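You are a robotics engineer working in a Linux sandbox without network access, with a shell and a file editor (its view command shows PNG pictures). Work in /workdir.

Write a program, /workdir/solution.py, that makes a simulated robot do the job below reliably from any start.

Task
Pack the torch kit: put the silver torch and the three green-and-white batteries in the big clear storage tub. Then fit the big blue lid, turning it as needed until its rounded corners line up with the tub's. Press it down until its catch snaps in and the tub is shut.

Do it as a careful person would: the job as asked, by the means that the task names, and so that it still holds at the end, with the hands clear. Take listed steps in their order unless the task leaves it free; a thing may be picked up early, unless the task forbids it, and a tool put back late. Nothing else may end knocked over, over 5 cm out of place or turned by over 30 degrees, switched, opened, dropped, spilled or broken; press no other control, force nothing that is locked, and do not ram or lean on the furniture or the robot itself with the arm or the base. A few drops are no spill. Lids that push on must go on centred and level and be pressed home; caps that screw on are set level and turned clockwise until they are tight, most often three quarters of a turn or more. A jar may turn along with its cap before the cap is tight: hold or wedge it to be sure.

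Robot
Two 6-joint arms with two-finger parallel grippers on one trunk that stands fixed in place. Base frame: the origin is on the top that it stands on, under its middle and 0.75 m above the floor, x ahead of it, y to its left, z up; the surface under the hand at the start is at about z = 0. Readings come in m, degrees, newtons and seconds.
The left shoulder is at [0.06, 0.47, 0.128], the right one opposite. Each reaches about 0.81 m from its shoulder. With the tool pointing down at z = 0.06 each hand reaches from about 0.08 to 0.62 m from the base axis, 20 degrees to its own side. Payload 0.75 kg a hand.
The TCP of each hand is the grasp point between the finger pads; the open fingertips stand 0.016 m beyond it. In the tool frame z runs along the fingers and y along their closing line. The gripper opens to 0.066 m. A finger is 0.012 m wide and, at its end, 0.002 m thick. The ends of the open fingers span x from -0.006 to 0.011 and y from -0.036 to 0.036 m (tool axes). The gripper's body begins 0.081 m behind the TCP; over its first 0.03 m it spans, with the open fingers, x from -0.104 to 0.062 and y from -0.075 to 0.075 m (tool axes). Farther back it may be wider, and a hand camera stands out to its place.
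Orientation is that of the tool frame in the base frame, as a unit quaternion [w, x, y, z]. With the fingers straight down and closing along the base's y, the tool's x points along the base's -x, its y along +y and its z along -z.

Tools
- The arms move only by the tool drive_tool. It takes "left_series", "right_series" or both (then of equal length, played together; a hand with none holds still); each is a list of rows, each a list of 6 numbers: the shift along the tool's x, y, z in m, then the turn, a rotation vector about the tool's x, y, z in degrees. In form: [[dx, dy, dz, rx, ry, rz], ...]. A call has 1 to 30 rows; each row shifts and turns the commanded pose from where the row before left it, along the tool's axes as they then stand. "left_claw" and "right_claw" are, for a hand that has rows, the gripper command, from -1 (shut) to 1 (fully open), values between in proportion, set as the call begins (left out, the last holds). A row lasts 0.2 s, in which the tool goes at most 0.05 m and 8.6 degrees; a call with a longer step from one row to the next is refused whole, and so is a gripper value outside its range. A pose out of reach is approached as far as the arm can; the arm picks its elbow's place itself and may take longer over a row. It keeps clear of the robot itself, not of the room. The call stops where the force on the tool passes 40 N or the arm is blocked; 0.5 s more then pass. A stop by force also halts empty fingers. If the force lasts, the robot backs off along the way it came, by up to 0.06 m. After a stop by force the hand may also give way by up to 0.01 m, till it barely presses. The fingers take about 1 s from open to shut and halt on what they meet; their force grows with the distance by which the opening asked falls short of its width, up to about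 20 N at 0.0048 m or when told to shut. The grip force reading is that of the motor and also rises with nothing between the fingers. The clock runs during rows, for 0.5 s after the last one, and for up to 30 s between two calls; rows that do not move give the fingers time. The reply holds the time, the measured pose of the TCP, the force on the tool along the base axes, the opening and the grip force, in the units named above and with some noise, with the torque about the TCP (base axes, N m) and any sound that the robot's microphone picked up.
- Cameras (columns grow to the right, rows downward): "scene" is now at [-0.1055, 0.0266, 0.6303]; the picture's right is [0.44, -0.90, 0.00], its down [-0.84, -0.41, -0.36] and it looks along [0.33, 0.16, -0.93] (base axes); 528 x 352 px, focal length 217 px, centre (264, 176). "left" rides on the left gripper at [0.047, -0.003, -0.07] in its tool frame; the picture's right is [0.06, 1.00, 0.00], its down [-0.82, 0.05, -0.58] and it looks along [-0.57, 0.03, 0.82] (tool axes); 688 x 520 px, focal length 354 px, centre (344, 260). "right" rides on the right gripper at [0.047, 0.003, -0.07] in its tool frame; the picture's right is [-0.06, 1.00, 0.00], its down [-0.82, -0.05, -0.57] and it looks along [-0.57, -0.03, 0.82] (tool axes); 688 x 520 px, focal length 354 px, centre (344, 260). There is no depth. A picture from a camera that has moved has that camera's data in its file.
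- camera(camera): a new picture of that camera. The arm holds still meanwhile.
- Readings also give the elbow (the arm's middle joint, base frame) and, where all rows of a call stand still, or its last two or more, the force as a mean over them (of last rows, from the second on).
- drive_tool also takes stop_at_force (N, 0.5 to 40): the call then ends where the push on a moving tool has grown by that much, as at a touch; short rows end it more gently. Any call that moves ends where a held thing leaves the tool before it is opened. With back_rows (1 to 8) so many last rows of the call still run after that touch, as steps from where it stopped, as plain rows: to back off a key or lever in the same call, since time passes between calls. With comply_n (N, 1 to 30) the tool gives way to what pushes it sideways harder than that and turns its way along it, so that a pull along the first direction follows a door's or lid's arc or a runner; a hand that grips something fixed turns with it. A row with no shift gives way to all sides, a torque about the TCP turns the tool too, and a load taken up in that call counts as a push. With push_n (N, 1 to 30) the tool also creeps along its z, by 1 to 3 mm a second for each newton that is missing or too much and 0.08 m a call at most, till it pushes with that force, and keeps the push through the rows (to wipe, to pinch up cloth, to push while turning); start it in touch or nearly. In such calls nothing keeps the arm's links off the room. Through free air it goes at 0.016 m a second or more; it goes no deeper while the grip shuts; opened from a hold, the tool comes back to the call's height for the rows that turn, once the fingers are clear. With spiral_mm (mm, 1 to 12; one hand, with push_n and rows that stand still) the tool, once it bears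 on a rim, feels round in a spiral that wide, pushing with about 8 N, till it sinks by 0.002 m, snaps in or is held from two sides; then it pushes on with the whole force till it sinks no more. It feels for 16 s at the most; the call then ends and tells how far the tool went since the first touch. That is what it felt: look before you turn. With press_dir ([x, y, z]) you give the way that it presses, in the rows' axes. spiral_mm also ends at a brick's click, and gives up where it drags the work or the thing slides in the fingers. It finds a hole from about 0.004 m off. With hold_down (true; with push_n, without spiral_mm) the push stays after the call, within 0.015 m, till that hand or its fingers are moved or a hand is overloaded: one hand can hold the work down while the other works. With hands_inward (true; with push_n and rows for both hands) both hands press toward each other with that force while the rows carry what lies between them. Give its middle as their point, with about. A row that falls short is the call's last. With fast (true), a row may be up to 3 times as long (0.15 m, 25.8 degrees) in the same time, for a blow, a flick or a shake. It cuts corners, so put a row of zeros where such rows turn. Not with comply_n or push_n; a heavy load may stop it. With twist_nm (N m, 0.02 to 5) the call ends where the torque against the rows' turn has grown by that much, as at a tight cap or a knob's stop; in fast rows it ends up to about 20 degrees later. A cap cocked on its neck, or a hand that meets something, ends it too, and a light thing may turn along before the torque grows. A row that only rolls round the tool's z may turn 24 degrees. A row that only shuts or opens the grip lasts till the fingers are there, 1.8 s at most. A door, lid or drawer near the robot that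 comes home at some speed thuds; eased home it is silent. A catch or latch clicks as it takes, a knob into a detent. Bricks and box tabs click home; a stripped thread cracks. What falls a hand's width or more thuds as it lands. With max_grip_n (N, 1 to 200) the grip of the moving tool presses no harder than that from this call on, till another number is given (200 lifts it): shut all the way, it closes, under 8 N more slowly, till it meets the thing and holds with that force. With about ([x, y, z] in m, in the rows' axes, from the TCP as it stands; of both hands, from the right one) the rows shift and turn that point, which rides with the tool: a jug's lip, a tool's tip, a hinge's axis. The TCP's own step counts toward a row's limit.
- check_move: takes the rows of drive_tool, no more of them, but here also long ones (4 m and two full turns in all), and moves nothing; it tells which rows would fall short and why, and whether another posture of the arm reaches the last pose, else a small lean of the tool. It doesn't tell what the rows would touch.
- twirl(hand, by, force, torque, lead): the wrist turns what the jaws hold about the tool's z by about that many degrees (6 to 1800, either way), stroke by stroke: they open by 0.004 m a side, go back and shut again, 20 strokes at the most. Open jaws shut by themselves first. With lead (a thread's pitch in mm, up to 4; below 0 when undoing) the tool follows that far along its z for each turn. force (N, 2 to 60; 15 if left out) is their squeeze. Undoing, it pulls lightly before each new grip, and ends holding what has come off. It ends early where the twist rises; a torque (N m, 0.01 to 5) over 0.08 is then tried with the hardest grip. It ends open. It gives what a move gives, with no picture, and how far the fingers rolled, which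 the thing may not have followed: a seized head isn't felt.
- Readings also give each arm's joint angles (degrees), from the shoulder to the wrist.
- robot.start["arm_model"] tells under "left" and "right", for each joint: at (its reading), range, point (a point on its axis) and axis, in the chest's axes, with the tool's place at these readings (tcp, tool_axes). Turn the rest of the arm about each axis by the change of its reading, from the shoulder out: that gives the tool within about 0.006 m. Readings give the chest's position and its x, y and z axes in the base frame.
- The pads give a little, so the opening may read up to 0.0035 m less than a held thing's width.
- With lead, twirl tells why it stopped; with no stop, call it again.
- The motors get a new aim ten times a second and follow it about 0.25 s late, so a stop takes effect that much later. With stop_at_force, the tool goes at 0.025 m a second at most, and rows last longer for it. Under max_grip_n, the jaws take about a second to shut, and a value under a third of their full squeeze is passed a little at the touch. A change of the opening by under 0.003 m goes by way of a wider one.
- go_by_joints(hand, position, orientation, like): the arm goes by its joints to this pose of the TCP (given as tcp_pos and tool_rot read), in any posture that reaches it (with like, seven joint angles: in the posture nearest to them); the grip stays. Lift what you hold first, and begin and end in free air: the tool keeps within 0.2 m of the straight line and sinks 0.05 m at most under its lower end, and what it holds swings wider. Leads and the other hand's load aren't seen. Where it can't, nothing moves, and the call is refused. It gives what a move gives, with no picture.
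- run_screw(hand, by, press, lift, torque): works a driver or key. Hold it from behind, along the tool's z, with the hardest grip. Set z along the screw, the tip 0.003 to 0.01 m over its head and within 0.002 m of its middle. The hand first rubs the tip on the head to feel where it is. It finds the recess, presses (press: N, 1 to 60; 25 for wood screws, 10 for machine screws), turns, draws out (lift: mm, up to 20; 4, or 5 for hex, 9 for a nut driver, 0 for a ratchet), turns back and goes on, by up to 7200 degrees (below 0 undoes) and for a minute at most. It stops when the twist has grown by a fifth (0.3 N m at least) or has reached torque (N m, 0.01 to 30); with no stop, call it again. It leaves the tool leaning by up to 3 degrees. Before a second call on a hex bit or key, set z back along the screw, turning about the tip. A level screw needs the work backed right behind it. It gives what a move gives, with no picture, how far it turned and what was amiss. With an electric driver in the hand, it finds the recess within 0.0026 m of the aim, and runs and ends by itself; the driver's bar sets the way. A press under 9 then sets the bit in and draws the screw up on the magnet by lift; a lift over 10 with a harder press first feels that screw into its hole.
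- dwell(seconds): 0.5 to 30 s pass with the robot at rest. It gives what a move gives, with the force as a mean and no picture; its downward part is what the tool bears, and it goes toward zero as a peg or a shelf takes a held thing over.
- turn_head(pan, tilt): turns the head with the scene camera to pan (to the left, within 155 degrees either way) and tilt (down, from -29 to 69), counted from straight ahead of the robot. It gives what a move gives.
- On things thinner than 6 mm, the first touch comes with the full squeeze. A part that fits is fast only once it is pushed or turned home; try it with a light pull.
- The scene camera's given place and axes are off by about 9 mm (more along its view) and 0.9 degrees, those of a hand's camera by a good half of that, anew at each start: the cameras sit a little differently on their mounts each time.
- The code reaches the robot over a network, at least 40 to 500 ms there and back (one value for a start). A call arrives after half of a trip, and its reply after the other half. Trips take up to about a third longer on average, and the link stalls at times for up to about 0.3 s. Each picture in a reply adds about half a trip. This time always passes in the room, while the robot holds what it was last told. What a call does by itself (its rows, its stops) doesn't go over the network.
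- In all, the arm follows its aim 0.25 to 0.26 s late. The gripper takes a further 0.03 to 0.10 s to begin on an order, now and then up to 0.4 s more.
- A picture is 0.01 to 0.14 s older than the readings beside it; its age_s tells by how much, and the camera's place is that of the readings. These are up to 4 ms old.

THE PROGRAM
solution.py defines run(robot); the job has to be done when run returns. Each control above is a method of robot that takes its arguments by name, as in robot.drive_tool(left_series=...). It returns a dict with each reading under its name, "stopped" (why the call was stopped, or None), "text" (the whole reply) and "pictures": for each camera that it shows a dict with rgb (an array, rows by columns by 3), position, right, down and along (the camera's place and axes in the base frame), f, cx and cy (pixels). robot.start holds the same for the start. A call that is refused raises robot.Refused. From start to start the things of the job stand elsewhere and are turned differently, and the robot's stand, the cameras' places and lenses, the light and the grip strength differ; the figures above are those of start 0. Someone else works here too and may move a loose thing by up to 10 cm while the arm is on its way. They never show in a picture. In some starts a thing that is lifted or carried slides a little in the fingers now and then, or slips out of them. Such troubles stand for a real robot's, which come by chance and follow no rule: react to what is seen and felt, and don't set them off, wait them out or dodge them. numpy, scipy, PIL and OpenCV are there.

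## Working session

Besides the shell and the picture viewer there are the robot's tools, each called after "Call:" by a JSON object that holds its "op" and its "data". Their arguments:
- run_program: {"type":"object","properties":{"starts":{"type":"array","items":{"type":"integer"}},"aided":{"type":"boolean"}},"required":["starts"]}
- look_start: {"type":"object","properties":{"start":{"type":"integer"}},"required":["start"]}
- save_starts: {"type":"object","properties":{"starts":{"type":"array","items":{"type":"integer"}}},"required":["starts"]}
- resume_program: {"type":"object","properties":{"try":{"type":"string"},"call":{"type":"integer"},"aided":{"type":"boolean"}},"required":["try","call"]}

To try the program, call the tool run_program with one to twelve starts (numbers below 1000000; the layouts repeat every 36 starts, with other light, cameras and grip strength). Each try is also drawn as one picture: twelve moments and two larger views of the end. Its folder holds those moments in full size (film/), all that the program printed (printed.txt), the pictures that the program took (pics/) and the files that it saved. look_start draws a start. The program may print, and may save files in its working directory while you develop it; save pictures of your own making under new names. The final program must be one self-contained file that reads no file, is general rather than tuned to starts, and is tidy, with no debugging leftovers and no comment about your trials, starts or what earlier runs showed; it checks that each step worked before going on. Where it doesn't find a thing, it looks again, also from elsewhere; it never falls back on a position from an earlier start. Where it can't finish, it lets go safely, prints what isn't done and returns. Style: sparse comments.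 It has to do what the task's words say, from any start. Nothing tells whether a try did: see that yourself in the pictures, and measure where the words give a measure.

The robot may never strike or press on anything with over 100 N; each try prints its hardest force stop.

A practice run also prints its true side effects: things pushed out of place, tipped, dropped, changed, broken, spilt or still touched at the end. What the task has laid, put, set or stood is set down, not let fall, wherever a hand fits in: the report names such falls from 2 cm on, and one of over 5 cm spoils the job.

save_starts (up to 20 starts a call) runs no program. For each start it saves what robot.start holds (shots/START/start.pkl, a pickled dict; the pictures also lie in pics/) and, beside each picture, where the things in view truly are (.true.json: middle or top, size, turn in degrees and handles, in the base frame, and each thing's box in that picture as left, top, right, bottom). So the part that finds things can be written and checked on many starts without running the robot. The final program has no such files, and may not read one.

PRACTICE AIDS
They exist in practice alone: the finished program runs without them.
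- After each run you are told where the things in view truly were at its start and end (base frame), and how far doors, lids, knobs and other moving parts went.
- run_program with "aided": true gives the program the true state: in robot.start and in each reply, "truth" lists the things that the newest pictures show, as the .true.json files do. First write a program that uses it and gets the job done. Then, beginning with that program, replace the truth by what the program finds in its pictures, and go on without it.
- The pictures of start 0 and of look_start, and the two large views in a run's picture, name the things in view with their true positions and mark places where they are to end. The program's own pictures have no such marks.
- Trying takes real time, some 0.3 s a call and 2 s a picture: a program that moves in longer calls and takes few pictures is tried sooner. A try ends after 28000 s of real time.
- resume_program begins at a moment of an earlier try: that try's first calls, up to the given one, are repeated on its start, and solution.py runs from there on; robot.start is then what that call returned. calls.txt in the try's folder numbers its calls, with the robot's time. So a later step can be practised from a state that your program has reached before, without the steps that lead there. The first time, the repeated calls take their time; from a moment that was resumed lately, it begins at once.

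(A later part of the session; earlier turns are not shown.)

```bash
cd /workdir && cat src/c_room.py src/d_arm.py
```

```text
# ---------------------------------------------------------------- free space

# Spheres (x, y, z, radius) in the tool frame: half of one finger when shut, the hand's body, the wrist.
FINGER = np.array([(0.004, 0.002, 0.013, 0.003), (0.006, 0.004, 0.004, 0.004), (0.008, 0.006, -0.008, 0.006),
                   (0.010, 0.008, -0.022, 0.008), (0.012, 0.010, -0.038, 0.011), (0.014, 0.013, -0.056, 0.014),
                   (0.009, 0.013, -0.074, 0.013)])
PALM = np.array([(x, y, -0.095, 0.018) for x in (-0.014, 0.01) for y in np.linspace(-0.063, 0.063, 5)]
                + [(x, y, z, r) for x, z, r in ((-0.068, -0.135, 0.021), (-0.097, -0.124, 0.025))
                   for y in (-0.008, 0.008)] + [(0.051, 0, -0.092, 0.014), (0.03, 0, -0.095, 0.012)])
WRIST = np.array([(-0.01, 0, -0.128, 0.036), (0, 0, -0.17, 0.036), (0, 0, -0.2, 0.042)])
POLE = np.array([(-0.17 * z, 0, z, 0.04) for z in np.arange(0.04, 0.7, 0.04)] + [(0, 0, 0, 0.06)])
BASE = ((0.088, -1, 0.09), (0.1, 0.035, 0.09), (0.06, -1, 0.18))
TIP, OPEN, EMPTY, LINK, UNSURVEYED = 0.016, 0.066, 0.007, 0.035, 0.64
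# Comfortable gaps to the joint limits, the arm itself, the table, the wall, the tub, the robot and loose things.
COMFORT = np.array([0.022, 0.022, 0.022, 0.022, 0.016, 0.022, 0.014])
JOINT_SCALE, LEVEL_SCALE = np.array([0.35, 0.35, 0.3, 0.15, 0.18, 0.1]), np.array([1, 1, 1, 0.2])


def finger_spheres(opening):
    half = FINGER + [0, opening / 2, 0, 0]
    return np.vstack([half * [a, b, 1, 1] for a in (-1, 1) for b in (-1, 1)])


def thing_spheres(thing):
    kind = thing.kind
    if kind is LID:
        points, radii = np.vstack([ring(LID_RIM, 0.007, 48), ring(0.06, 0.007, 12)]), np.full(60, 0.008)
    else:
        u = np.linspace(-1, 1, 11 if kind is TORCH else 5) * (kind.half_length - 0.7 * kind.half_width)
        points, radii = np.outer(u, [1, 0, 0]), torch_radius(u) if kind is TORCH else np.full(5, kind.half_width)
    return np.column_stack([points @ thing.r.T + thing.p, radii])


def carried(spheres, p, r):
    """Centres of spheres that ride on each of many tool poses."""
    return p[:, None] + np.swapaxes(r @ spheres[:, :3].T, 1, 2)


def slab(across, above):
    return np.hypot(np.maximum(across, 0), np.maximum(above, 0)) + np.minimum(np.maximum(across, above), 0)


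def to_spheres(points, spheres):
    spheres = np.vstack([(0, 0, 9, 0), *spheres])
    return (cdist(points.reshape(-1, 3), spheres[:, :3]) - spheres[:, 3]).min(1).reshape(points.shape[:-1])


def to_tub(points, tub):
    local = (points - tub.p) @ tub.r
    half, z = girth(local[..., 0], local[..., 1]), local[..., 2]
    side = to_segment(np.stack([half, z], -1), np.array(TUB_RINGS[2]), np.array([0.115, 0.094]))
    return np.minimum(side - 0.001, slab(np.abs(half - 0.117) - 0.004, np.abs(z - 0.102) - 0.0065))


def to_lid(points, lid):
    local = (points - lid.p) @ lid.r
    return slab(girth(local[..., 0], local[..., 1]) - LID_RINGS[0][0], np.abs(local[..., 2] - 0.007) - 0.007)


class Room:
    """What stands where, and how far an arm would be from it."""

    def __init__(self):
        self.wall, self.level, self.tub, self.lid = np.inf, 0.0, None, None
        self.things, self.clutter, self.arms = [], [], []

    def put(self, thing):
        if thing.kind is LID:
            self.lid = thing
        else:
            self.things.append(Thing(thing.kind, np.array([*thing.p[:2], thing.kind.height]), turn("z", yaw_of(thing.r))))

    def forget(self, thing):
        self.things = [other for other in self.things if other is not thing]
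        if thing is self.lid:
            self.lid = None

    @contextmanager
    def expecting(self, spheres):
        clutter, self.clutter = self.clutter, self.clutter + list(spheres)
        try:
            yield
        finally:
            self.clutter = clutter

    def distances(self, points, arm, ignore=()):
        """Distances from points to the wall, the tub, the robot and the loose things."""
        x, y, z = np.moveaxis(points, -1, 0)
        robot = to_spheres(points, [POLE] + [other.spheres() for other in self.arms if other is not arm])
        for each in self.arms:
            radius = norm(points[..., :2] - each.linkage.shoulder[:2])
            for width, bottom, top in BASE:
                robot = np.minimum(robot, slab(radius - width, np.maximum(bottom - z, z - top)))
        loose = to_spheres(points, self.clutter + [thing_spheres(t) for t in self.things if t not in ignore])
        loose = np.minimum(loose, slab(UNSURVEYED - np.abs(y) + np.maximum(z - 0.04, 0), z - 0.15))
        if self.lid and self.lid not in ignore:
            loose = np.minimum(loose, to_lid(points, self.lid))
        tub = to_tub(points, self.tub) if self.tub and self.tub not in ignore else np.ones_like(x)
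        return np.stack([self.wall - x, tub, robot, loose], -1)

    def gaps(self, arm, q, opening, load=None, ignore=(), on_table=False):
        """The least gap to each kind of obstacle, for each of many postures."""
        linkage = arm.linkage
        p, r = linkage.forward(q)
        low = np.vstack([finger_spheres(opening)] + ([thing_spheres(load)] if load else []))
        hand = np.vstack([low, PALM, WRIST])
        centres = np.concatenate([carried(hand, p, r), linkage.links(q)], 1)
        radii = np.pad(hand[:, 3], (0, centres.shape[1] - len(hand)), constant_values=LINK)
        elbow, wrist, _ = (part[:, None] for part in linkage.joints(q))
        body = slice(0, len(low) + len(PALM))
        own = np.minimum(to_segment(centres[:, body], linkage.shoulder, elbow),
                         to_segment(centres[:, body], elbow, wrist)) - radii[body] - LINK
        table = (centres[..., 2] - radii - self.level)[:, len(low) if on_table else 0:]
        others = self.distances(centres, arm, ignore) - radii[:, None]
        limits = 0.02 + 0.4 * linkage.spare(q - arm.eye.error[:6])
        return np.column_stack([limits, own.min(1), table.min(1), others.min(1)])


def route(start, goal, gaps, scale, margin, rng):
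    """Waypoints that keep a margin; near an end that lacks it, the margin need only grow with the distance."""
    ends = np.array([start, goal])
    least = gaps(ends) - 0.002

    def free(states):
        grown = least + 0.08 * cdist(states * scale, ends * scale)[..., None]
        return (gaps(states) > np.minimum(grown.min(1), margin)).all(-1)

    def joined(a, b):
        states = np.linspace(a, b, int(norm((b - a) * scale) / 0.01) + 3)
        return free(states[1::5]).all() and free(states).all()

    if joined(start, goal):
        return [goal]
    for count in (250, 1000):
        spread = rng.uniform(0.01, 0.13, (count, 1)) * rng.normal(size=(count, len(scale))) / scale
        nodes = start + rng.uniform(-0.1, 1.1, (count, 1)).clip(0, 1) * (goal - start) + spread
        nodes = nodes[free(nodes)]
        out, back = (nodes[np.array([joined(end, node) for node in nodes], bool)] for end in ends)
        length = (norm((out - start) * scale)[:, None] + 1.3 * cdist(out * scale, back * scale)
                  + norm((back - goal) * scale))
        pairs = np.column_stack(np.unravel_index(np.argsort(length, None), length.shape))
        direct = [(i, j) for i, j in pairs if (out[i] == back[j]).all()][:1]
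        for i, j in [*pairs[:count // 5], *direct, *rng.permutation(pairs)[:count // 5]]:
            if joined(out[i], back[j]):
                return [out[i], back[j], goal]
    return None


# ---------------------------------------------------------------- motion

# A joint stays behind its aim by its friction; the upper arm's friction and sag grow per metre of stretch.
PLAY, STRETCH_PLAY, STRETCH_SAG = rad([0.25, 0.2, 0.45, 0.2, 0.3, 0.3]), rad(2.2), rad(-4.0)
UPPER_ARM = np.eye(6)[1]
REST = rad([0, -33, 100, 0, 108, 0])


class Trouble(Exception):
    """A step went wrong and may be tried again."""


@contextmanager
def attempt(otherwise):
    try:
        yield
    except Trouble as trouble:
        print(f"{otherwise}: {trouble}")


class Link:
    """Calls the robot, keeps its latest readings and counts the snaps that it hears."""

    def __init__(self, robot):
        self.robot, self.readings, self.snaps = robot, robot.start, 0

    def call(self, control, **arguments):
        try:
            reply = getattr(self.robot, control)(**arguments)
        except self.robot.Refused as refusal:
            raise Trouble(f"{control} was refused: {refusal}")
        self.snaps += bool(re.search(r"heard:.*(snap|click)", reply["text"]))
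        if "time_s" in reply:
            self.readings = reply
        return reply

    def picture(self, eye):
        return Picture(eye, self.call("camera", camera=eye.name)["pictures"][eye.name])


@dataclass
class Station:
    """A pose to work in, and the straight way down to it."""
    arm: "Arm"
    p: np.ndarray
    r: np.ndarray
    lead: np.ndarray
    cost: float

    @property
    def entry(self):
        return self.arm.linkage.inverse(self.p + self.lead, self.r)

    def above(self, height):
        return self.p + self.lead * height / self.lead[2], self.r


class Arm:
    """Works in true angles, which differ from the readings by the offsets that its camera has revealed."""

    def __init__(self, name, link, room, rng):
        start = link.readings
        self.name, self.link, self.room, self.rng = name, link, room, rng
        self.linkage = Linkage(start["arm_model"][name], np.array(start["chest position"]))
        self.eye = Eye(name, start, self.linkage)
        self.aim = self.read
        self.load = None
        self.margin = 0.035

    @property
    def read(self):
        return self.linkage.inverse(*tool_pose(self.link.readings, self.name))

    @property
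    def q(self):
        return self.read + self.eye.error[:6]

    @property
    def pose(self):
        return self.linkage.forward(self.q)

    @property
    def held(self):
        return absolute(self.load, *self.pose)

    @property
    def width(self):
        return self.link.readings[self.name + "_width"]

    def spheres(self, q=None):
        """The arm as an obstacle for the other one."""
        q = (self.q if q is None else q)[None]
        hand = np.vstack([finger_spheres(self.width)[::3], PALM, WRIST] + [thing_spheres(t) for t in [self.load] if t])
        links = self.linkage.links(q)[0]
        return np.vstack([np.column_stack([carried(hand, *self.linkage.forward(q))[0], hand[:, 3] + 0.015]),
                          np.column_stack([links, np.full(len(links), LINK + 0.015)])])

    def gaps(self, q):
        return self.room.gaps(self, q, self.width, self.load)

    def look(self):
        return self.link.picture(self.eye)

    def rows(self, aims):
        p, r = self.linkage.forward(np.asarray(aims))
        back = np.swapaxes(r[:-1], 1, 2)
        return np.hstack([(back @ np.diff(p, axis=0)[..., None])[..., 0], np.degrees(rotvec(back @ r[1:]))]).tolist()

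    def play(self, aims, opening=None, **options):
        if opening is not None:
            options[self.name + "_claw"] = float(2 * opening / OPEN - 1)
        stopped = self.link.call("drive_tool", **{self.name + "_series": self.rows(aims)}, **options)["stopped"]
        self.aim = self.read if stopped else aims[-1]
        if stopped and "as much as was asked" not in stopped:
            raise Trouble(stopped)
        return bool(stopped)

    def drive(self, path, **options):
        """Follows postures, leading each joint by its play. Tells whether a touch ended the move."""
        for first in range(0, len(path), 30):
            part = np.vstack([self.read, path[first:first + 30] - self.eye.error[:6]])
            stretch = self.linkage.stretch(part)[:, None] * UPPER_ARM
            sag, plays = STRETCH_SAG * stretch, PLAY + STRETCH_PLAY * stretch
            slack = [np.clip(self.aim - self.read - sag[0], -plays[0], plays[0])]
            for step, play in zip(np.diff(part, axis=0), plays[1:]):
                slack.append(np.clip(slack[-1] + 8 * step, -play, play))
            if self.play(part + sag + slack, **options):
                return True
            if self.miss(*self.linkage.forward(part[-1] + self.eye.error[:6])) > 0.04:
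                raise Trouble(f"the {self.name} arm fell short")
        return False

    def miss(self, p, r):
        here, axes = self.pose
        return norm(p - here) + 0.1 * norm(rotvec(r @ axes.T))

    def grip(self, opening, rows=5):
        self.play([self.aim] * (rows + 1), opening)

    def settle(self, p, r, within=0.001):
        goal = self.linkage.inverse(p, r)
        for _ in range(4):
            if self.miss(p, r) < within:
                break
            self.drive(np.linspace(self.q, goal, 3)[1:])

    def slide(self, p, r, step=0.005, **options):
        """Moves the tool along a straight line."""
        here, axes = self.pose
        count = int(max(norm(p - here), 0.25 * norm(rotvec(r @ axes.T))) / step) + 1
        return self.drive(self.linkage.inverse(*line(here, axes, p, r, np.arange(1, count + 1) / count)), **options)

    def lower(self, p, r, step=0.005, force=20):
        """Slides until something resists. A stretched arm is soft, and its friction drowns the force reading."""
        guard = {"stop_at_force": force} if self.q[2] > rad(42) else {}
        for again in range(4):
            before = self.pose[0]
            if not self.slide(p, r, step, **guard) or (again and norm(self.pose[0] - before) < 0.001):
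                break
        return self.pose[0][2] - p[2]

    def touch(self, p, r):
        """Comes to rest on a surface that is expected at a pose. Tells how much higher it lies."""
        short = self.lower(p - 0.003 * UP, r, 0.002, 13) - 0.003
        self.play(np.linspace(self.aim, self.read, 3))
        return short

    def press(self, force):
        """Leans straight down until the force has grown by so much, then eases off."""
        start, (p, r) = self.aim, self.linkage.forward(self.aim)
        if not self.play(self.linkage.inverse(p - np.arange(0, 0.04, 0.002)[:, None] * UP, r), stop_at_force=force):
            self.play(np.linspace(self.aim, start, 6))

    def sweep(self, states, to_angles, step):
        """Goes through waypoints, easing into and out of each."""
        path = []
        for a, b in zip(states, states[1:]):
            p, r = self.linkage.forward(to_angles(np.linspace(a, b, 20)))
            turns = norm(rotvec(np.swapaxes(r[:-1], 1, 2) @ r[1:]))
            count = int(1.5 * 19 * np.maximum(norm(np.diff(p, axis=0)), 0.28 * turns).max() / step) + 2
            shares = np.arange(1, count + 1)[:, None] / count
            if norm(b - a) > 1e-9:
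                path.append(to_angles(a + (b - a) * shares ** 2 * (3 - 2 * shares)))
        if path:
            self.drive(np.vstack(path))

    def go(self, goal):
        way = route(self.q, goal, self.gaps, JOINT_SCALE, self.margin, self.rng)
        if way is None:
            raise Trouble(f"no free way for the {self.name} arm")
        self.sweep([self.q, *way], lambda q: q, 0.025 if self.load else 0.036)

    def level_angles(self, load, states):
        """Postures that hold a load level at states of x, y, z and yaw."""
        r = turn("z", states[..., 3]) @ load.r.T
        return self.linkage.inverse(states[..., :3] - r @ load.p, r)

    def level_route(self, load, start, goal, ignore=()):
        """Waypoints on which a load stays level between two of its poses."""
        yaw = yaw_of(start.r)
        ends = np.array([[*start.p, yaw], [*goal.p, yaw + wrap(yaw_of(goal.r) - yaw)]])
        way = route(*ends, lambda states: self.room.gaps(self, self.level_angles(load, states), 0.02, load, ignore),
                    LEVEL_SCALE, self.margin, self.rng)
        return way and [ends[0], *way]

    def carry(self, goal):
        way = self.level_route(self.load, self.held, goal)
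        if way is None:
            raise Trouble(f"no free way for the {self.load.kind.name}")
        self.slide(*self.linkage.forward(self.level_angles(self.load, way[0])))
        self.sweep(way, lambda states: self.level_angles(self.load, states), 0.015)

    def holding(self, goal):
        """The tool pose that puts the load at a pose."""
        r = goal.r @ self.load.r.T
        return goal.p - r @ self.load.p, r

    def rise(self, height):
        """Goes straight up towards a height, as far as there is room."""
        p, r = self.pose
        path = self.linkage.inverse(p + np.arange(0, max(height - p[2], 0.001), 0.012)[:, None] * UP, r)
        gaps = self.gaps(path)
        free = np.cumprod((gaps > np.minimum(gaps[0] - 0.003, self.margin)).all(1)).astype(bool)
        self.drive(path[free][1:])

    def rest(self):
        if norm((self.q - REST) * JOINT_SCALE) > 0.02:
            self.go(REST)

    def reaches(self, station, opening):
        """Asks the robot whether its own body leaves room for a station near its base."""
        if norm((station.p - self.linkage.shoulder)[:2]) > 0.15:
            return True
        if abs(self.width - opening) > 0.004:
            self.grip(opening)
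        postures = [*np.linspace(self.q, station.entry, 6), self.linkage.inverse(station.p, station.r)]
        rows = self.rows(np.array(postures) - self.eye.error[:6])
        return f"{len(rows)} (" not in self.link.call("check_move", **{self.name + "_series": rows})["text"]

    def stations(self, p, r, lead, cost, opening, load=None, ignore=(), keep=120):
        """Those of many poses that can be reached along their leads, the cheapest and roomiest first."""
        def crowding(gaps):
            return np.where(gaps.min(-1) > 0.002, (3 * ramp(gaps, COMFORT, 0.002) ** 2).sum(-1), np.inf)

        def gaps(q):
            return self.room.gaps(self, q, opening, load, ignore, on_table=True)

        lead = np.broadcast_to(lead, p.shape)
        q, entry = self.linkage.inverse(p, r), self.linkage.inverse(p + lead, r)
        cost = cost + 2 * ramp(entry[:, 2], rad(60), rad(30))
        able = np.flatnonzero(np.minimum(self.linkage.spare(q), self.linkage.spare(entry)) > -0.04)
        able = able[np.argsort(cost[able])[:25 * keep]]
        if not len(able):
            return []
        rough = cost[able] + crowding(gaps(q[able]))
        found = []
        for i in able[np.argsort(rough)[:min(keep, np.isfinite(rough).sum())]]:
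            way = self.linkage.inverse(p[i] + np.linspace(0, 1, 9)[:, None] * lead[i], r[i])
            travel = 0.5 * norm((entry[i] - self.q) * JOINT_SCALE)
            found.append(Station(self, p[i], r[i], lead[i], cost[i] + crowding(gaps(way).min(0)) + travel))
        return sorted((station for station in found if np.isfinite(station.cost)), key=lambda s: s.cost)

    def viewpoints(self, target, distances, slants, ignore=()):
        """Free postures from which the camera sees a point above the fingertips, and how clear each view is."""
        azimuth, spin, slant, distance = self.rng.uniform(
            [-np.pi, -np.pi, rad(slants[0]), distances[0]], [np.pi, np.pi, rad(slants[1]), distances[1]], (2500, 4)).T
        frame = turn("z", azimuth) @ turn("y", slant)
        r = frame @ turn("z", spin) @ DOWN @ turn("y", rad(16))
        away = distance[:, None] * frame[..., 2]
        q = self.linkage.inverse(target + away - r @ self.eye.mount[0], r)
        keep = np.flatnonzero(self.linkage.spare(q) > 0.03)
        if len(keep):
            keep = keep[self.gaps(q[keep]).min(1) > self.margin]
        sight = target + np.linspace(0.15, 0.9, 8)[:, None] * away[keep, None]
        return q[keep], self.room.distances(sight, self, ignore)[..., 1:].min((1, 2), initial=1)

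    def view(self, target, distances, slants, ignore=(), near=None):
        """Takes a picture of a point from a posture near the present or the given one."""
        q, clear = self.viewpoints(target, distances, slants, ignore)
        if not len(q):
            raise Trouble(f"no viewpoint for the {self.name} camera")
        travel = norm((q - (self.q if near is None else near)) * JOINT_SCALE)
        self.go(q[np.argmin(travel + 0.3 * ramp(clear, 0.04, 0))])
        return self.look()
```

```bash
cd /workdir && cat src/e_plan.py src/f_job.py
```

```text
# ---------------------------------------------------------------- grips and places

LID_CARRY = 0.145


@dataclass
class Grip:
    station: Station
    thing: Thing
    load: Thing
    width: float
    opening: float

    def following(self, thing):
        """The same grip on the thing where it is now seen."""
        twist = turn("z", wrap(yaw_of(thing.r) - yaw_of(self.seen.r), min(thing.kind.period, np.pi)))
        station = replace(self.station, p=thing.p + twist @ (self.station.p - self.seen.p), r=twist @ self.station.r)
        return replace(self, station=station, thing=thing)

    @property
    def seen(self):
        return absolute(self.load, self.station.p, self.station.r)


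def reach_down(r, opening):
    """How far the lowest corner of the fingertips lies below the TCP."""
    return np.abs(r[..., 2, :]) @ [0.006, opening / 2 + 0.002, TIP]


def grips(arm, thing):
    """Ways to take a lying torch or battery with the fingertips down on the surface under it."""
    if thing.kind is TORCH:
        styles = [(0, 0.0294, 0.054, (-0.015, -0.028), np.arange(-35, 36, 7), 0.0)]
    else:
        styles = [(0, 0.014, 0.032, (0, -0.009, 0.009, -0.018, 0.018), np.arange(-24, 25, 6), 0.0),
                  (np.pi / 2, 0.05, OPEN, (0,), (0,), 0.6)]
    found = []
    for twist, width, opening, offsets, rolls, extra in styles:
        flip, roll, pitch, offset = grid([0, np.pi], rad(rolls), rad(np.arange(-56, 57, 7)), offsets)
        r = attitude(yaw_of(thing.r) + twist + flip, roll, pitch)
        depth = (thing.kind.height - reach_down(r, width + 0.007)) / -r[:, 2, 2]
        p = thing.p + offset[:, None] * thing.r[:, 0] + depth[:, None] * r[..., 2]
        cost = extra + 3.5 * roll ** 2 + 0.7 * pitch ** 2 + 25 * np.abs(offset - offsets[0])
        for station in arm.stations(p, r, -0.075 * r[..., 2], cost, opening, ignore=[thing]):
            found.append(Grip(station, thing, relative(thing, station.p, station.r), width, opening))
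    return found


def places(grip, centre, span, lift, toward=None):
    """Ways to lay a held torch or battery down within a span of a point, or as near to another arm as may be."""
    arm, load, count = grip.station.arm, grip.load, 12000
    tilt = rad(35) * (load.kind is BATTERY and grip.width < 0.03)
    x, y, yaw, tilt, spin = arm.rng.uniform(-1, 1, (5, count)) * [[span], [span], [np.pi], [tilt], [rad(60)]]
    tilt[::2] = 0
    r = turn("z", yaw) @ turn("y", tilt) @ turn("x", spin) @ load.r.T
    sag = load.kind.height + load.kind.half_length * np.abs(np.sin(tilt))
    height = np.maximum(sag, reach_down(r, grip.width) + r[:, 2] @ load.p)
    p = centre + np.column_stack([x, y, height]) - r @ load.p
    cost = 2 * (1 + r[:, 2, 2]) + 3 * r[:, 2, 1] ** 2 + 120 * (height - load.kind.height)
    if toward:
        way = (p - toward.linkage.shoulder)[:, :2]
        cost += 3 + 15 * np.maximum(norm(way) - 0.48, 0) + np.sin(yaw - np.arctan2(way[:, 1], way[:, 0])) ** 2
    lead = lift * (UP - arm.rng.uniform(0, 1, (count, 1)) * r[..., 2] * [1, 1, 0])
    return arm.stations(p, r, lead, cost, min(grip.width + 0.012, OPEN), load, [grip.thing], keep=60)


def pinches(arm, lid):
    """Ways to take the lid by the middle of a side, leaning so that it hangs level."""
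    side, flip, pitch = grid(np.arange(4) * np.pi / 2, [-1, 1], rad([-35, 35, -28, 28]))
    r = lid.r @ attitude(side - flip * np.pi / 2, flip * rad(8.5), pitch)
    p = lid.p + LID_RIM * heading(side) @ lid.r.T - 0.014 * r[..., 2]
    p[:, 2] = (lid.p + (LID_RIM * heading(side) + 0.003 * UP) @ lid.r.T)[:, 2] + reach_down(r, -0.004)
    stations = arm.stations(p, r, 0.05 * UP, 4 * (rad(35) - np.abs(pitch)), 0.035, ignore=[lid])
    return [Grip(station, lid, relative(lid, station.p, station.r), 0.017, 0.035) for station in stations]


def over(tub, lid, height):
    """The lid squarely above the tub, turned the least that lines its corners up."""
    quarters = np.round(yaw_of(tub.r.T @ lid.r) / LID.period)
    return Thing(LID, tub.p + height * tub.r[:, 2], tub.r @ turn("z", quarters * LID.period))


def misfit(tub, lid, height):
    """How far the lid's rim is from its place above the tub: sideways, and up or down."""
    off = relative(lid, over(tub, lid, height).p, over(tub, lid, height).r)
    twist = rotvec(off.r)
    return norm(off.p[:2]) + 0.03 * abs(twist[2]), abs(off.p[2]) + 0.12 * norm(twist[:2])


def seats(grip, tub):
    """Ways to hold the lid on the tub, one for each quarter turn."""
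    arm, lid = grip.station.arm, grip.thing
    quarters = turn("z", yaw_of(tub.r) + np.arange(4) * np.pi / 2)
    r = quarters @ grip.load.r.T
    p = tub.p + LID_SEAT * UP - r @ grip.load.p
    stretch = norm((p - arm.linkage.shoulder)[:, :2])
    cost = 0.4 * np.abs(wrap(yaw_of(quarters) - yaw_of(lid.r))) + 4 * np.maximum(stretch - 0.4, 0)
    return arm.stations(p, r, (LID_CARRY - LID_SEAT) * UP, cost, grip.opening, ignore=[lid, tub])


def presses(arm, lid, tub, spot):
    """Ways to press straight down on a spot of the lid with shut fingers."""
    yaw, pitch = grid(rad(np.arange(0, 360, 20)), rad([0, -10, 10, -20, 20]))
    r = attitude(yaw, 0 * yaw, pitch)
    p = spot + TIP * (UP * -r[:, 2, 2:] - r[..., 2] * [1, 1, 0])
    cost = 8 * pitch ** 2 + 3 * norm((spot - arm.linkage.shoulder)[:2])
    return arm.stations(p, r, 0.04 * UP, cost, 0.0, ignore=[lid, tub])


# ---------------------------------------------------------------- the job

KIT = Counter({TORCH: 1, BATTERY: 3})


class Survey:
    """Finds the things and keeps track of them."""

    def __init__(self, robot):
        self.link, self.room, self.rng = Link(robot), Room(), np.random.default_rng(1)
        self.arms = self.room.arms = [Arm(name, self.link, self.room, self.rng) for name in ("left", "right")]
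        self.head, self.facing = Eye("scene", robot.start), None
        self.sightings, self.rejected = [], []

    def overview(self, y):
        pan = round(np.degrees(np.arctan2(y, 0.55)) / 5) * 5
        if self.facing is None or abs(pan - self.facing) > 5:
            self.link.call("turn_head", pan=float(pan), tilt=62.0)
            self.facing = pan
        return self.link.picture(self.head)

    def use(self, arm):
        for other in self.arms:
            if other is not arm:
                other.rest()
        return arm

    def closest(self, point):
        return min(self.arms, key=lambda arm: norm(arm.linkage.shoulder - point))

    def other(self, arm):
        return self.arms[arm is self.arms[0]]

    def tour(self, by_hand=True):
        """Pictures of the table with the middle and reach of what each covers: by the head, then by the hands."""
        self.use(None)
        for y in (0.3, -0.25, 0.0):
            yield self.overview(y), np.array([0.17, y, 0]), np.array([0.25, 0.36, 0])
        for y, x in product((0.3, 0.45, 0.15, 0.58, 0.0, -0.2, -0.4), (0.3, 0.14, 0.0)) if by_hand else ():
            target = np.array([min(x, self.room.wall - 0.1), y, 0])
            with attempt("A view was left out"):
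                yield self.use(self.closest(target)).view(target, (0.25, 0.36), (0, 40)), target, 0.16

    def find(self, kind):
        """The tub or the lid, anywhere on the table."""
        for picture, middle, reach in self.tour():
            for rough in search(picture, kind, middle - reach, middle + reach)[:1]:
                thing = fit(rough, [picture], 0.02, rad(5), upright=True)
                if thing.score > 60:
                    return thing
        raise Trouble(f"the {kind.name} was not found")

    def map_table(self):
        pictures = [self.overview(y) for y in (-0.25, 0.3)]
        self.room.wall = wall_in(pictures) or self.room.wall
        self.room.clutter = [spheres for picture in pictures for spheres in clutter_in(picture, self.room.wall)]

    def get_bearings(self):
        """Keeps high over the unknown table until the arms are calibrated and the things are found."""
        room = self.room
        room.wall, room.level = max((arm.spheres() @ [1, 0, 0, 1]).max() for arm in self.arms), 0.23
        room.tub = self.find(TUB)
        self.map_table()
        room.level = TUB_TOP
        self.learn(self.overview(room.tub.p[1]))
        for arm in self.arms:
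            self.calibrate(self.use(arm))
        self.use(None)
        self.check_tub([self.overview(room.tub.p[1])])
        room.lid = self.find(LID)
        self.map_table()
        room.level = 0.0

    def calibrate(self, arm):
        """Views the tub from many postures, to learn where a hand and its camera truly are."""
        postures = []
        for slant in np.minimum(np.arange(20, 150, 8), 52):
            q, clear = arm.viewpoints(self.room.tub.p + 0.05 * UP, (0.27, 0.42), (0, slant), [self.room.tub])
            if not len(q):
                continue
            novelty = cdist(q, postures).min(1).clip(0, 1.6) if postures else 0
            postures.append(q[np.argmax(novelty - 1.5 * norm((q - arm.q) * JOINT_SCALE) + ramp(clear, 0, 0.06))])
            with attempt("A view was left out"):
                arm.go(postures[-1])
                if self.learn(arm.look()) >= 7:
                    arm.margin = 0.02
                    return
        raise Trouble(f"the views of the {arm.name} camera do not agree")

    def learn(self, picture):
        """Adds a view of the tub to the calibration. Tells how many views of that camera agree with it."""
        seen = sight_tub(picture, self.room.tub, self.rng)
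        if picture.eye is not self.head and norm(seen.p - self.room.tub.p) > 0.006:
            overview = self.overview(self.room.tub.p[1])
            if self.check_tub([overview], 0.006):
                self.learn(overview)
        self.sightings.append(Sighting(picture, seen, self.room.tub))
        calibrate(self.sightings)
        own = [each for each in self.sightings if each.picture.eye is picture.eye]
        for each in own:
            each.seen = max(each.seen, fit(each.tub, [each.picture], 0.02, rad(5)), key=lambda seen: seen.score)
        calibrate(self.sightings)
        return sum(each.sound and norm(each.seen.p - each.tub.p) < 0.004 for each in own)

    def check_tub(self, pictures, least=0.0):
        """Brings the tub and its contents up to date if it has moved by more than a little; tells by how much."""
        old, new = self.room.tub, sight(self.room.tub, pictures)
        if new.score < 60:
            raise Trouble("the tub is not seen where it was")
        twist = wrap(yaw_of(new.r) - yaw_of(old.r), TUB.period)
        moved = norm(new.p - old.p) + 0.08 * abs(twist)
        if moved <= least:
            return 0.0
        for thing in self.packed():
            thing.p, thing.r = new.p + turn("z", twist) @ (thing.p - old.p), turn("z", twist) @ thing.r
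        self.room.tub = Thing(TUB, new.p * [1, 1, 0], turn("z", yaw_of(old.r) + twist), new.score)
        return moved

    def in_tub(self, thing):
        return girth(*((thing.p - self.room.tub.p) @ self.room.tub.r)[:2]) < 0.097

    def packed(self, kind=None):
        return [thing for thing in self.room.things if self.in_tub(thing) and kind in (None, thing.kind)]

    def missing(self):
        return KIT - Counter(thing.kind for thing in self.packed())

    def loose(self):
        return [thing for thing in self.room.things if not self.in_tub(thing) and thing.kind in self.missing()]

    def strays(self, picture, middle, reach):
        """The torches and batteries that a picture shows on the table and that are not known yet."""
        known = self.room.things + self.rejected * (picture.eye is self.head)
        return [thing for kind in KIT for thing in spot(picture, kind, middle, reach)
                if thing.p[0] < self.room.wall - 0.025 and not self.in_tub(thing)
                and all(norm(thing.p - other.p) > 0.8 * kind.half_length for other in known if other.kind is kind)]

    def find_kit(self):
        for view in self.tour():
            self.room.things += self.strays(*view)
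            if not self.missing() - Counter(thing.kind for thing in self.loose()):
                return
        if not self.loose():
            raise Trouble("a part of the kit was not found")

    def examine(self, thing, picture):
        """Updates a thing from a close picture, or forgets it. Tells how far it lies from where it was."""
        others = [other for other in self.room.things if other is not thing and other.kind is thing.kind]
        found = [seen for seen in spot(picture, thing.kind, thing.p, 0.12)
                 if all(norm(seen.p - other.p) > min(0.02, norm(seen.p - thing.p)) for other in others)
                 and not self.in_tub(seen)]
        if not found:
            self.room.things.remove(thing)
            self.rejected.append(thing)
            raise Trouble(f"no {thing.kind.name} where one was expected")
        seen = max(found, key=lambda seen: seen.score - 3 * norm(seen.p - thing.p))
        shift = norm(seen.p - thing.p) + 0.02 * abs(wrap(yaw_of(seen.r) - yaw_of(thing.r), np.pi))
        thing.p, thing.r, thing.score = seen.p, seen.r, seen.score
        return shift

    def take_stock(self, picture):
        """Updates the tub's contents from a picture. Gives those laid there that it does not show."""
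        hidden = []
        for kind, count in KIT.items():
            laid = self.packed(kind)
            found = spot(picture, SEEN_IN_TUB[kind], self.room.tub.p, 0.09, TUB_FLOOR)
            for seen in [replace(seen, kind=kind) for seen in found if self.in_tub(seen)][:count]:
                match = min(laid, key=lambda thing: norm(thing.p - seen.p), default=None)
                laid = [thing for thing in laid if thing is not match]
                if not match or norm(match.p - seen.p) > 0.35 * kind.half_length:
                    self.room.forget(match)
                    self.room.put(seen)
            hidden += laid
        return hidden

    def look_into_tub(self):
        """Gives the things laid in the tub that none of several views shows."""
        arm, least = self.use(self.closest(self.room.tub.p)), None
        for slants in ((0, 20), (15, 30), (0, 30)):
            elsewhere = None if least is None else arm.q + self.rng.normal(0, 0.8, 6)
            picture = arm.view(self.room.tub.p, (0.3, 0.38), slants, [self.room.tub, *self.packed()], elsewhere)
            self.check_tub([picture], 0.005)
            hidden = self.take_stock(picture)
            least = hidden if least is None else min(hidden, least, key=len)
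            if not hidden and not self.missing():
                break
        return least


class Job(Survey):
    def __init__(self, robot):
        super().__init__(robot)
        self.setbacks, self.taken_from = Counter(), None
        self.checked = self.closed = False

    # ---- handling

    def take(self, grip):
        """Goes down until the fingertips touch, narrows the jaws, touches again, shuts them and lifts."""
        station, arm = grip.station, grip.station.arm
        arm.lower(*station.above(0.02))
        arm.settle(*station.above(0.018), 0.004)
        arm.lower(*station.above(0.005), 0.003)
        for opening in (min(grip.width + 0.007, OPEN), 0.0):
            if arm.touch(station.p, station.r) > 0.008:
                raise Trouble("the fingers came down on something")
            arm.grip(opening)
        if not -0.005 < arm.width - grip.width < 0.004:
            raise Trouble(f"the fingers missed the {grip.load.kind.name}")
        arm.load = grip.load
        self.taken_from = arm.held
        self.room.forget(grip.thing)
        arm.slide(*station.above(0.05), 0.007)

    def set_down(self, arm, p, r):
        """Lowers the load until it touches, and lets go of it."""
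        if arm.lower(p + 0.006 * UP, r) > 0.014:
            raise Trouble("something is in the way")
        arm.touch(p, r)
        if arm.width < EMPTY:
            raise Trouble(f"the {arm.load.kind.name} has left the fingers")
        laid = arm.held
        arm.grip(min(arm.width + (0.016 if laid.kind is LID else 0.012), OPEN), 4)
        arm.load = None
        self.room.put(laid)

    def put_back(self, arm):
        p, r = arm.holding(self.taken_from)
        if arm.load.kind is LID:
            arm.rise(arm.pose[0][2] + max(LID_CARRY - arm.held.p[2], 0))
            arm.carry(replace(self.taken_from, p=self.taken_from.p + 0.04 * UP))
        else:
            arm.rise(0.16)
            arm.go(arm.linkage.inverse(p + 0.04 * UP, r))
        self.set_down(arm, p, r)

    def recover(self):
        """Empties the hands and takes them up."""
        self.link.call("dwell", seconds=1.0)
        for arm in self.arms:
            if arm.load and arm.width < EMPTY:
                fallen, arm.load = arm.held, None
                self.room.put(replace(fallen, p=fallen.p * [1, 1, 0]))
                if fallen.kind is not LID and self.in_tub(fallen):
                    self.room.things.pop()
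            if arm.load:
                self.put_back(arm)
            elif arm.pose[0][2] < 0.13:
                arm.grip(min(arm.width + 0.012, OPEN), 4)
            arm.rise(0.17)

    def insist(self, step, done, tries):
        upset = False
        for _ in range(tries):
            with attempt("Setback"):
                if upset:
                    self.recover()
                upset = True
                step()
                upset = False
                if done():
                    return True
        return False

    # ---- packing

    def destination(self, grip):
        """A place in the tub, or else one on the table from which the other arm can go on."""
        room, thing = self.room, grip.thing
        other = self.other(grip.station.arm)
        found = places(grip, room.tub.p + TUB_FLOOR * UP, 0.014 if thing.kind is TORCH else 0.066, 0.135)[:1]
        if not (found and found[0].cost < 3.5) and other is self.closest(room.tub.p) \
                and norm((thing.p - other.linkage.shoulder)[:2]) > 0.58:
            between = np.array([0.17, room.tub.p[1] + 0.14 * np.sign(thing.p[1] - room.tub.p[1]), 0])
            found += [place for place in places(grip, between, 0.08, 0.06, other)
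                      if not self.in_tub(place) and norm((place.p - other.linkage.shoulder)[:2]) < 0.57][:1]
        return min(found, key=lambda place: place.cost, default=None)

    def plan_move(self, thing):
        """The grip on a thing and the place for it that are the easiest together."""
        options = sorted((grip for arm in self.arms for grip in grips(arm, thing)), key=lambda g: g.station.cost)
        best, least, tried = None, np.inf, {arm: set() for arm in self.arms}
        for grip in options:
            station, arm = grip.station, grip.station.arm
            key = grip.width, *np.round(grip.load.r[:, 0], 1)
            if least < station.cost + 1:
                break
            if len(tried[arm]) < (5 if best else 20) and key not in tried[arm] and arm.reaches(station, grip.opening):
                tried[arm].add(key)
                place = self.destination(grip)
                if place and station.cost + place.cost < least:
                    best, least = (grip, place), station.cost + place.cost
        if best is None:
            raise Trouble(f"no way to move the {thing.kind.name}")
        return best

    def stow(self, thing):
        arm = self.use(self.closest(thing.p))
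        arm.grip(OPEN, 1)
        distances = (0.28, 0.36) if thing.kind is TORCH else (0.17, 0.28)
        self.examine(thing, arm.view(thing.p, distances, (0, 40), [thing]))
        grip, place = self.plan_move(thing)
        arm = self.use(grip.station.arm)
        arm.grip(grip.opening, 3)
        arm.go(grip.station.entry)
        picture = arm.look()
        if agreement(picture, thing) < 0.3 if thing.kind is TORCH else self.examine(thing, picture) > 0.008:
            raise Trouble(f"the {thing.kind.name} has moved")
        self.take(grip.following(thing))
        arm.rise(0.16)
        self.lay(grip, place)

    def lay(self, grip, place):
        arm = place.arm
        for _ in range(4):
            arm.go(place.entry)
            if self.check_tub([arm.look(), self.overview(self.room.tub.p[1])], 0.005):
                place = self.destination(grip)
                if not place:
                    raise Trouble(f"no place for the {grip.thing.kind.name}")
                continue
            for height in (0.08, 0.02):
                if height < place.lead[2] and arm.lower(*place.above(height)) > 0.015:
                    raise Trouble("something is in the way")
            self.set_down(arm, place.p, place.r)
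            arm.slide(place.p + place.lead, place.r, 0.01)
            return
        raise Trouble("the tub does not stay in place")

    def pack(self):
        if self.loose():
            thing = min(self.loose(), key=lambda t: (self.setbacks[t], t.kind is not TORCH, -t.score))
            self.setbacks[thing] += 1
            self.stow(thing)
        elif self.missing():
            if self.setbacks:
                self.look_into_tub()
            if self.missing():
                self.find_kit()
        else:
            for thing in self.look_into_tub():
                if any(stray.kind is thing.kind for view in self.tour(False) for stray in self.strays(*view)):
                    self.room.forget(thing)
            self.checked = not self.missing()

    # ---- the lid

    def plan_lid(self, candidates):
        """A pinch on the lid and a way to hold it on the tub, with a free way between them."""
        options = [(grip, seat) for grip in candidates for seat in seats(grip, self.room.tub)]
        for grip, seat in sorted(options, key=lambda pair: pair[0].station.cost + pair[1].cost)[:12]:
            ends = [replace(end, p=end.p * [1, 1, 0] + LID_CARRY * UP)
                    for end in (grip.thing, absolute(grip.load, seat.p, seat.r))]
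            if seat.arm.level_route(grip.load, *ends, [grip.thing]) \
                    and (seat.arm.load or seat.arm.reaches(grip.station, grip.opening)):
                return grip, seat
        raise Trouble("no way to bring the lid onto the tub")

    def watch(self, arm, expected=()):
        """Puts a hand where its camera sees the top of the tub from the side, clear of what will come there."""
        room = self.room
        arm.grip(0.01, 1)
        with room.expecting(expected):
            return arm.view(room.tub.p + 0.07 * UP, (0.3, 0.42), (35, 60), [room.tub, room.lid])

    def fetch_lid(self):
        """Pinches the lid and carries it over the tub, with the other hand looking on. Gives the arm that holds it."""
        room = self.room
        grip, seat = self.plan_lid([grip for arm in self.arms for grip in pinches(arm, room.lid)])
        arm, observer = seat.arm, self.other(seat.arm)
        arm.rest()
        self.watch(observer, [arm.spheres(q) for q in (seat.entry, grip.station.entry)])
        arm.grip(grip.opening, 3)
        arm.go(grip.station.entry)
        room.lid = sight(room.lid, [arm.look(), self.overview(room.lid.p[1])], room.lid.p[2] < 0.005)
        if room.lid.score < 50 or norm(grip.following(room.lid).station.p - grip.station.p) > 0.012:
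            raise Trouble("the lid has moved")
        self.take(grip.following(room.lid))
        self.link.snaps = 0
        for _ in range(3):
            arm.slide(arm.pose[0] + (LID_CARRY - arm.held.p[2]) * UP, arm.pose[1], 0.008)
            arm.carry(absolute(grip.load, *seat.above(LID_CARRY - LID_SEAT)))
            if self.check_tub([observer.look(), self.overview(room.tub.p[1])], 0.004) < 0.02:
                return arm
            seat = self.plan_lid([replace(grip, thing=arm.held)])[1]
            self.watch(observer, [arm.spheres(seat.entry)])
        raise Trouble("the tub does not stay in place")

    def steer(self, arm, height, tolerance, tub):
        """Brings the lid to a height above the tub as the other hand sees both. Gives the tub as last seen."""
        for _ in range(6):
            arm.settle(*arm.holding(over(tub, arm.held, height)), tolerance / 2)
            picture = self.other(arm).look()
            if height > 0.125:
                self.check_tub([picture], 0.005)
                tub = fit(self.room.tub, [picture], 0.005, rad(1), (5, 3, 2, 2))
            lid = sight(arm.held, [picture], upright=False)
            if lid.score < 30:
                raise Trouble("the lid is not seen in the hand")
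            arm.load = relative(lid, *arm.pose)
            aside, askew = misfit(tub, lid, height)
            if aside < tolerance and askew < tolerance + 0.002:
                break
        return tub

    def fit_lid(self):
        arm, tub = self.fetch_lid(), self.room.tub
        for height, tolerance in ((LID_CARRY, 0.02), (0.13, 0.004), (0.113, 0.0013)):
            tub = self.steer(arm, height, tolerance, tub)
        arm.settle(*arm.holding(over(tub, arm.held, 0.108)), 0.001)
        self.set_down(arm, *arm.holding(over(tub, arm.held, LID_SEAT)))
        arm.slide(arm.pose[0] + 0.05 * UP, arm.pose[1], 0.008)
        self.room.lid = sight(self.room.lid, [self.other(arm).look()], upright=False)

    def press_lid(self):
        room = self.room
        middle = room.lid.p + LID_PANEL * UP
        stations = [station for arm in self.arms for station in presses(arm, room.lid, room.tub, middle)]
        if not stations:
            raise Trouble("no way to press on the lid")
        station = min(stations, key=lambda station: station.cost)
        arm = self.use(station.arm)
        arm.grip(0.002, 3)
        arm.go(station.entry)
        arm.lower(*station.above(0.006))
        arm.touch(station.p, station.r)
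        for force in (22, 32):
            arm.press(force)
            if self.link.snaps:
                break
        arm.slide(*station.above(0.05), 0.008)
        room.lid = sight(room.lid, [self.watch(arm)], upright=False)

    def shut(self):
        room = self.room
        if not self.link.snaps:
            self.fit_lid()
        if misfit(room.tub, room.lid, LID_SEAT)[0] < 0.012 or self.link.snaps:
            self.press_lid()
            self.closed = self.link.snaps > 0 and misfit(room.tub, room.lid, LID_SEAT)[1] < 0.007


def run(robot):
    job = Job(robot)
    with attempt("Could not start"):
        job.get_bearings()
        if job.insist(job.pack, lambda: job.checked, 24):
            job.link.snaps = 0
            job.insist(job.shut, lambda: job.closed, 8)
    with attempt("Could not park the arms"):
        job.use(None)
    missing = job.missing() if job.room.tub else KIT
    for kind, count in missing.items():
        print(f"Not done: {count} x {kind.name} not in the tub")
    print("The tub is shut." if job.closed else "Not done: the tub is not shut")
```

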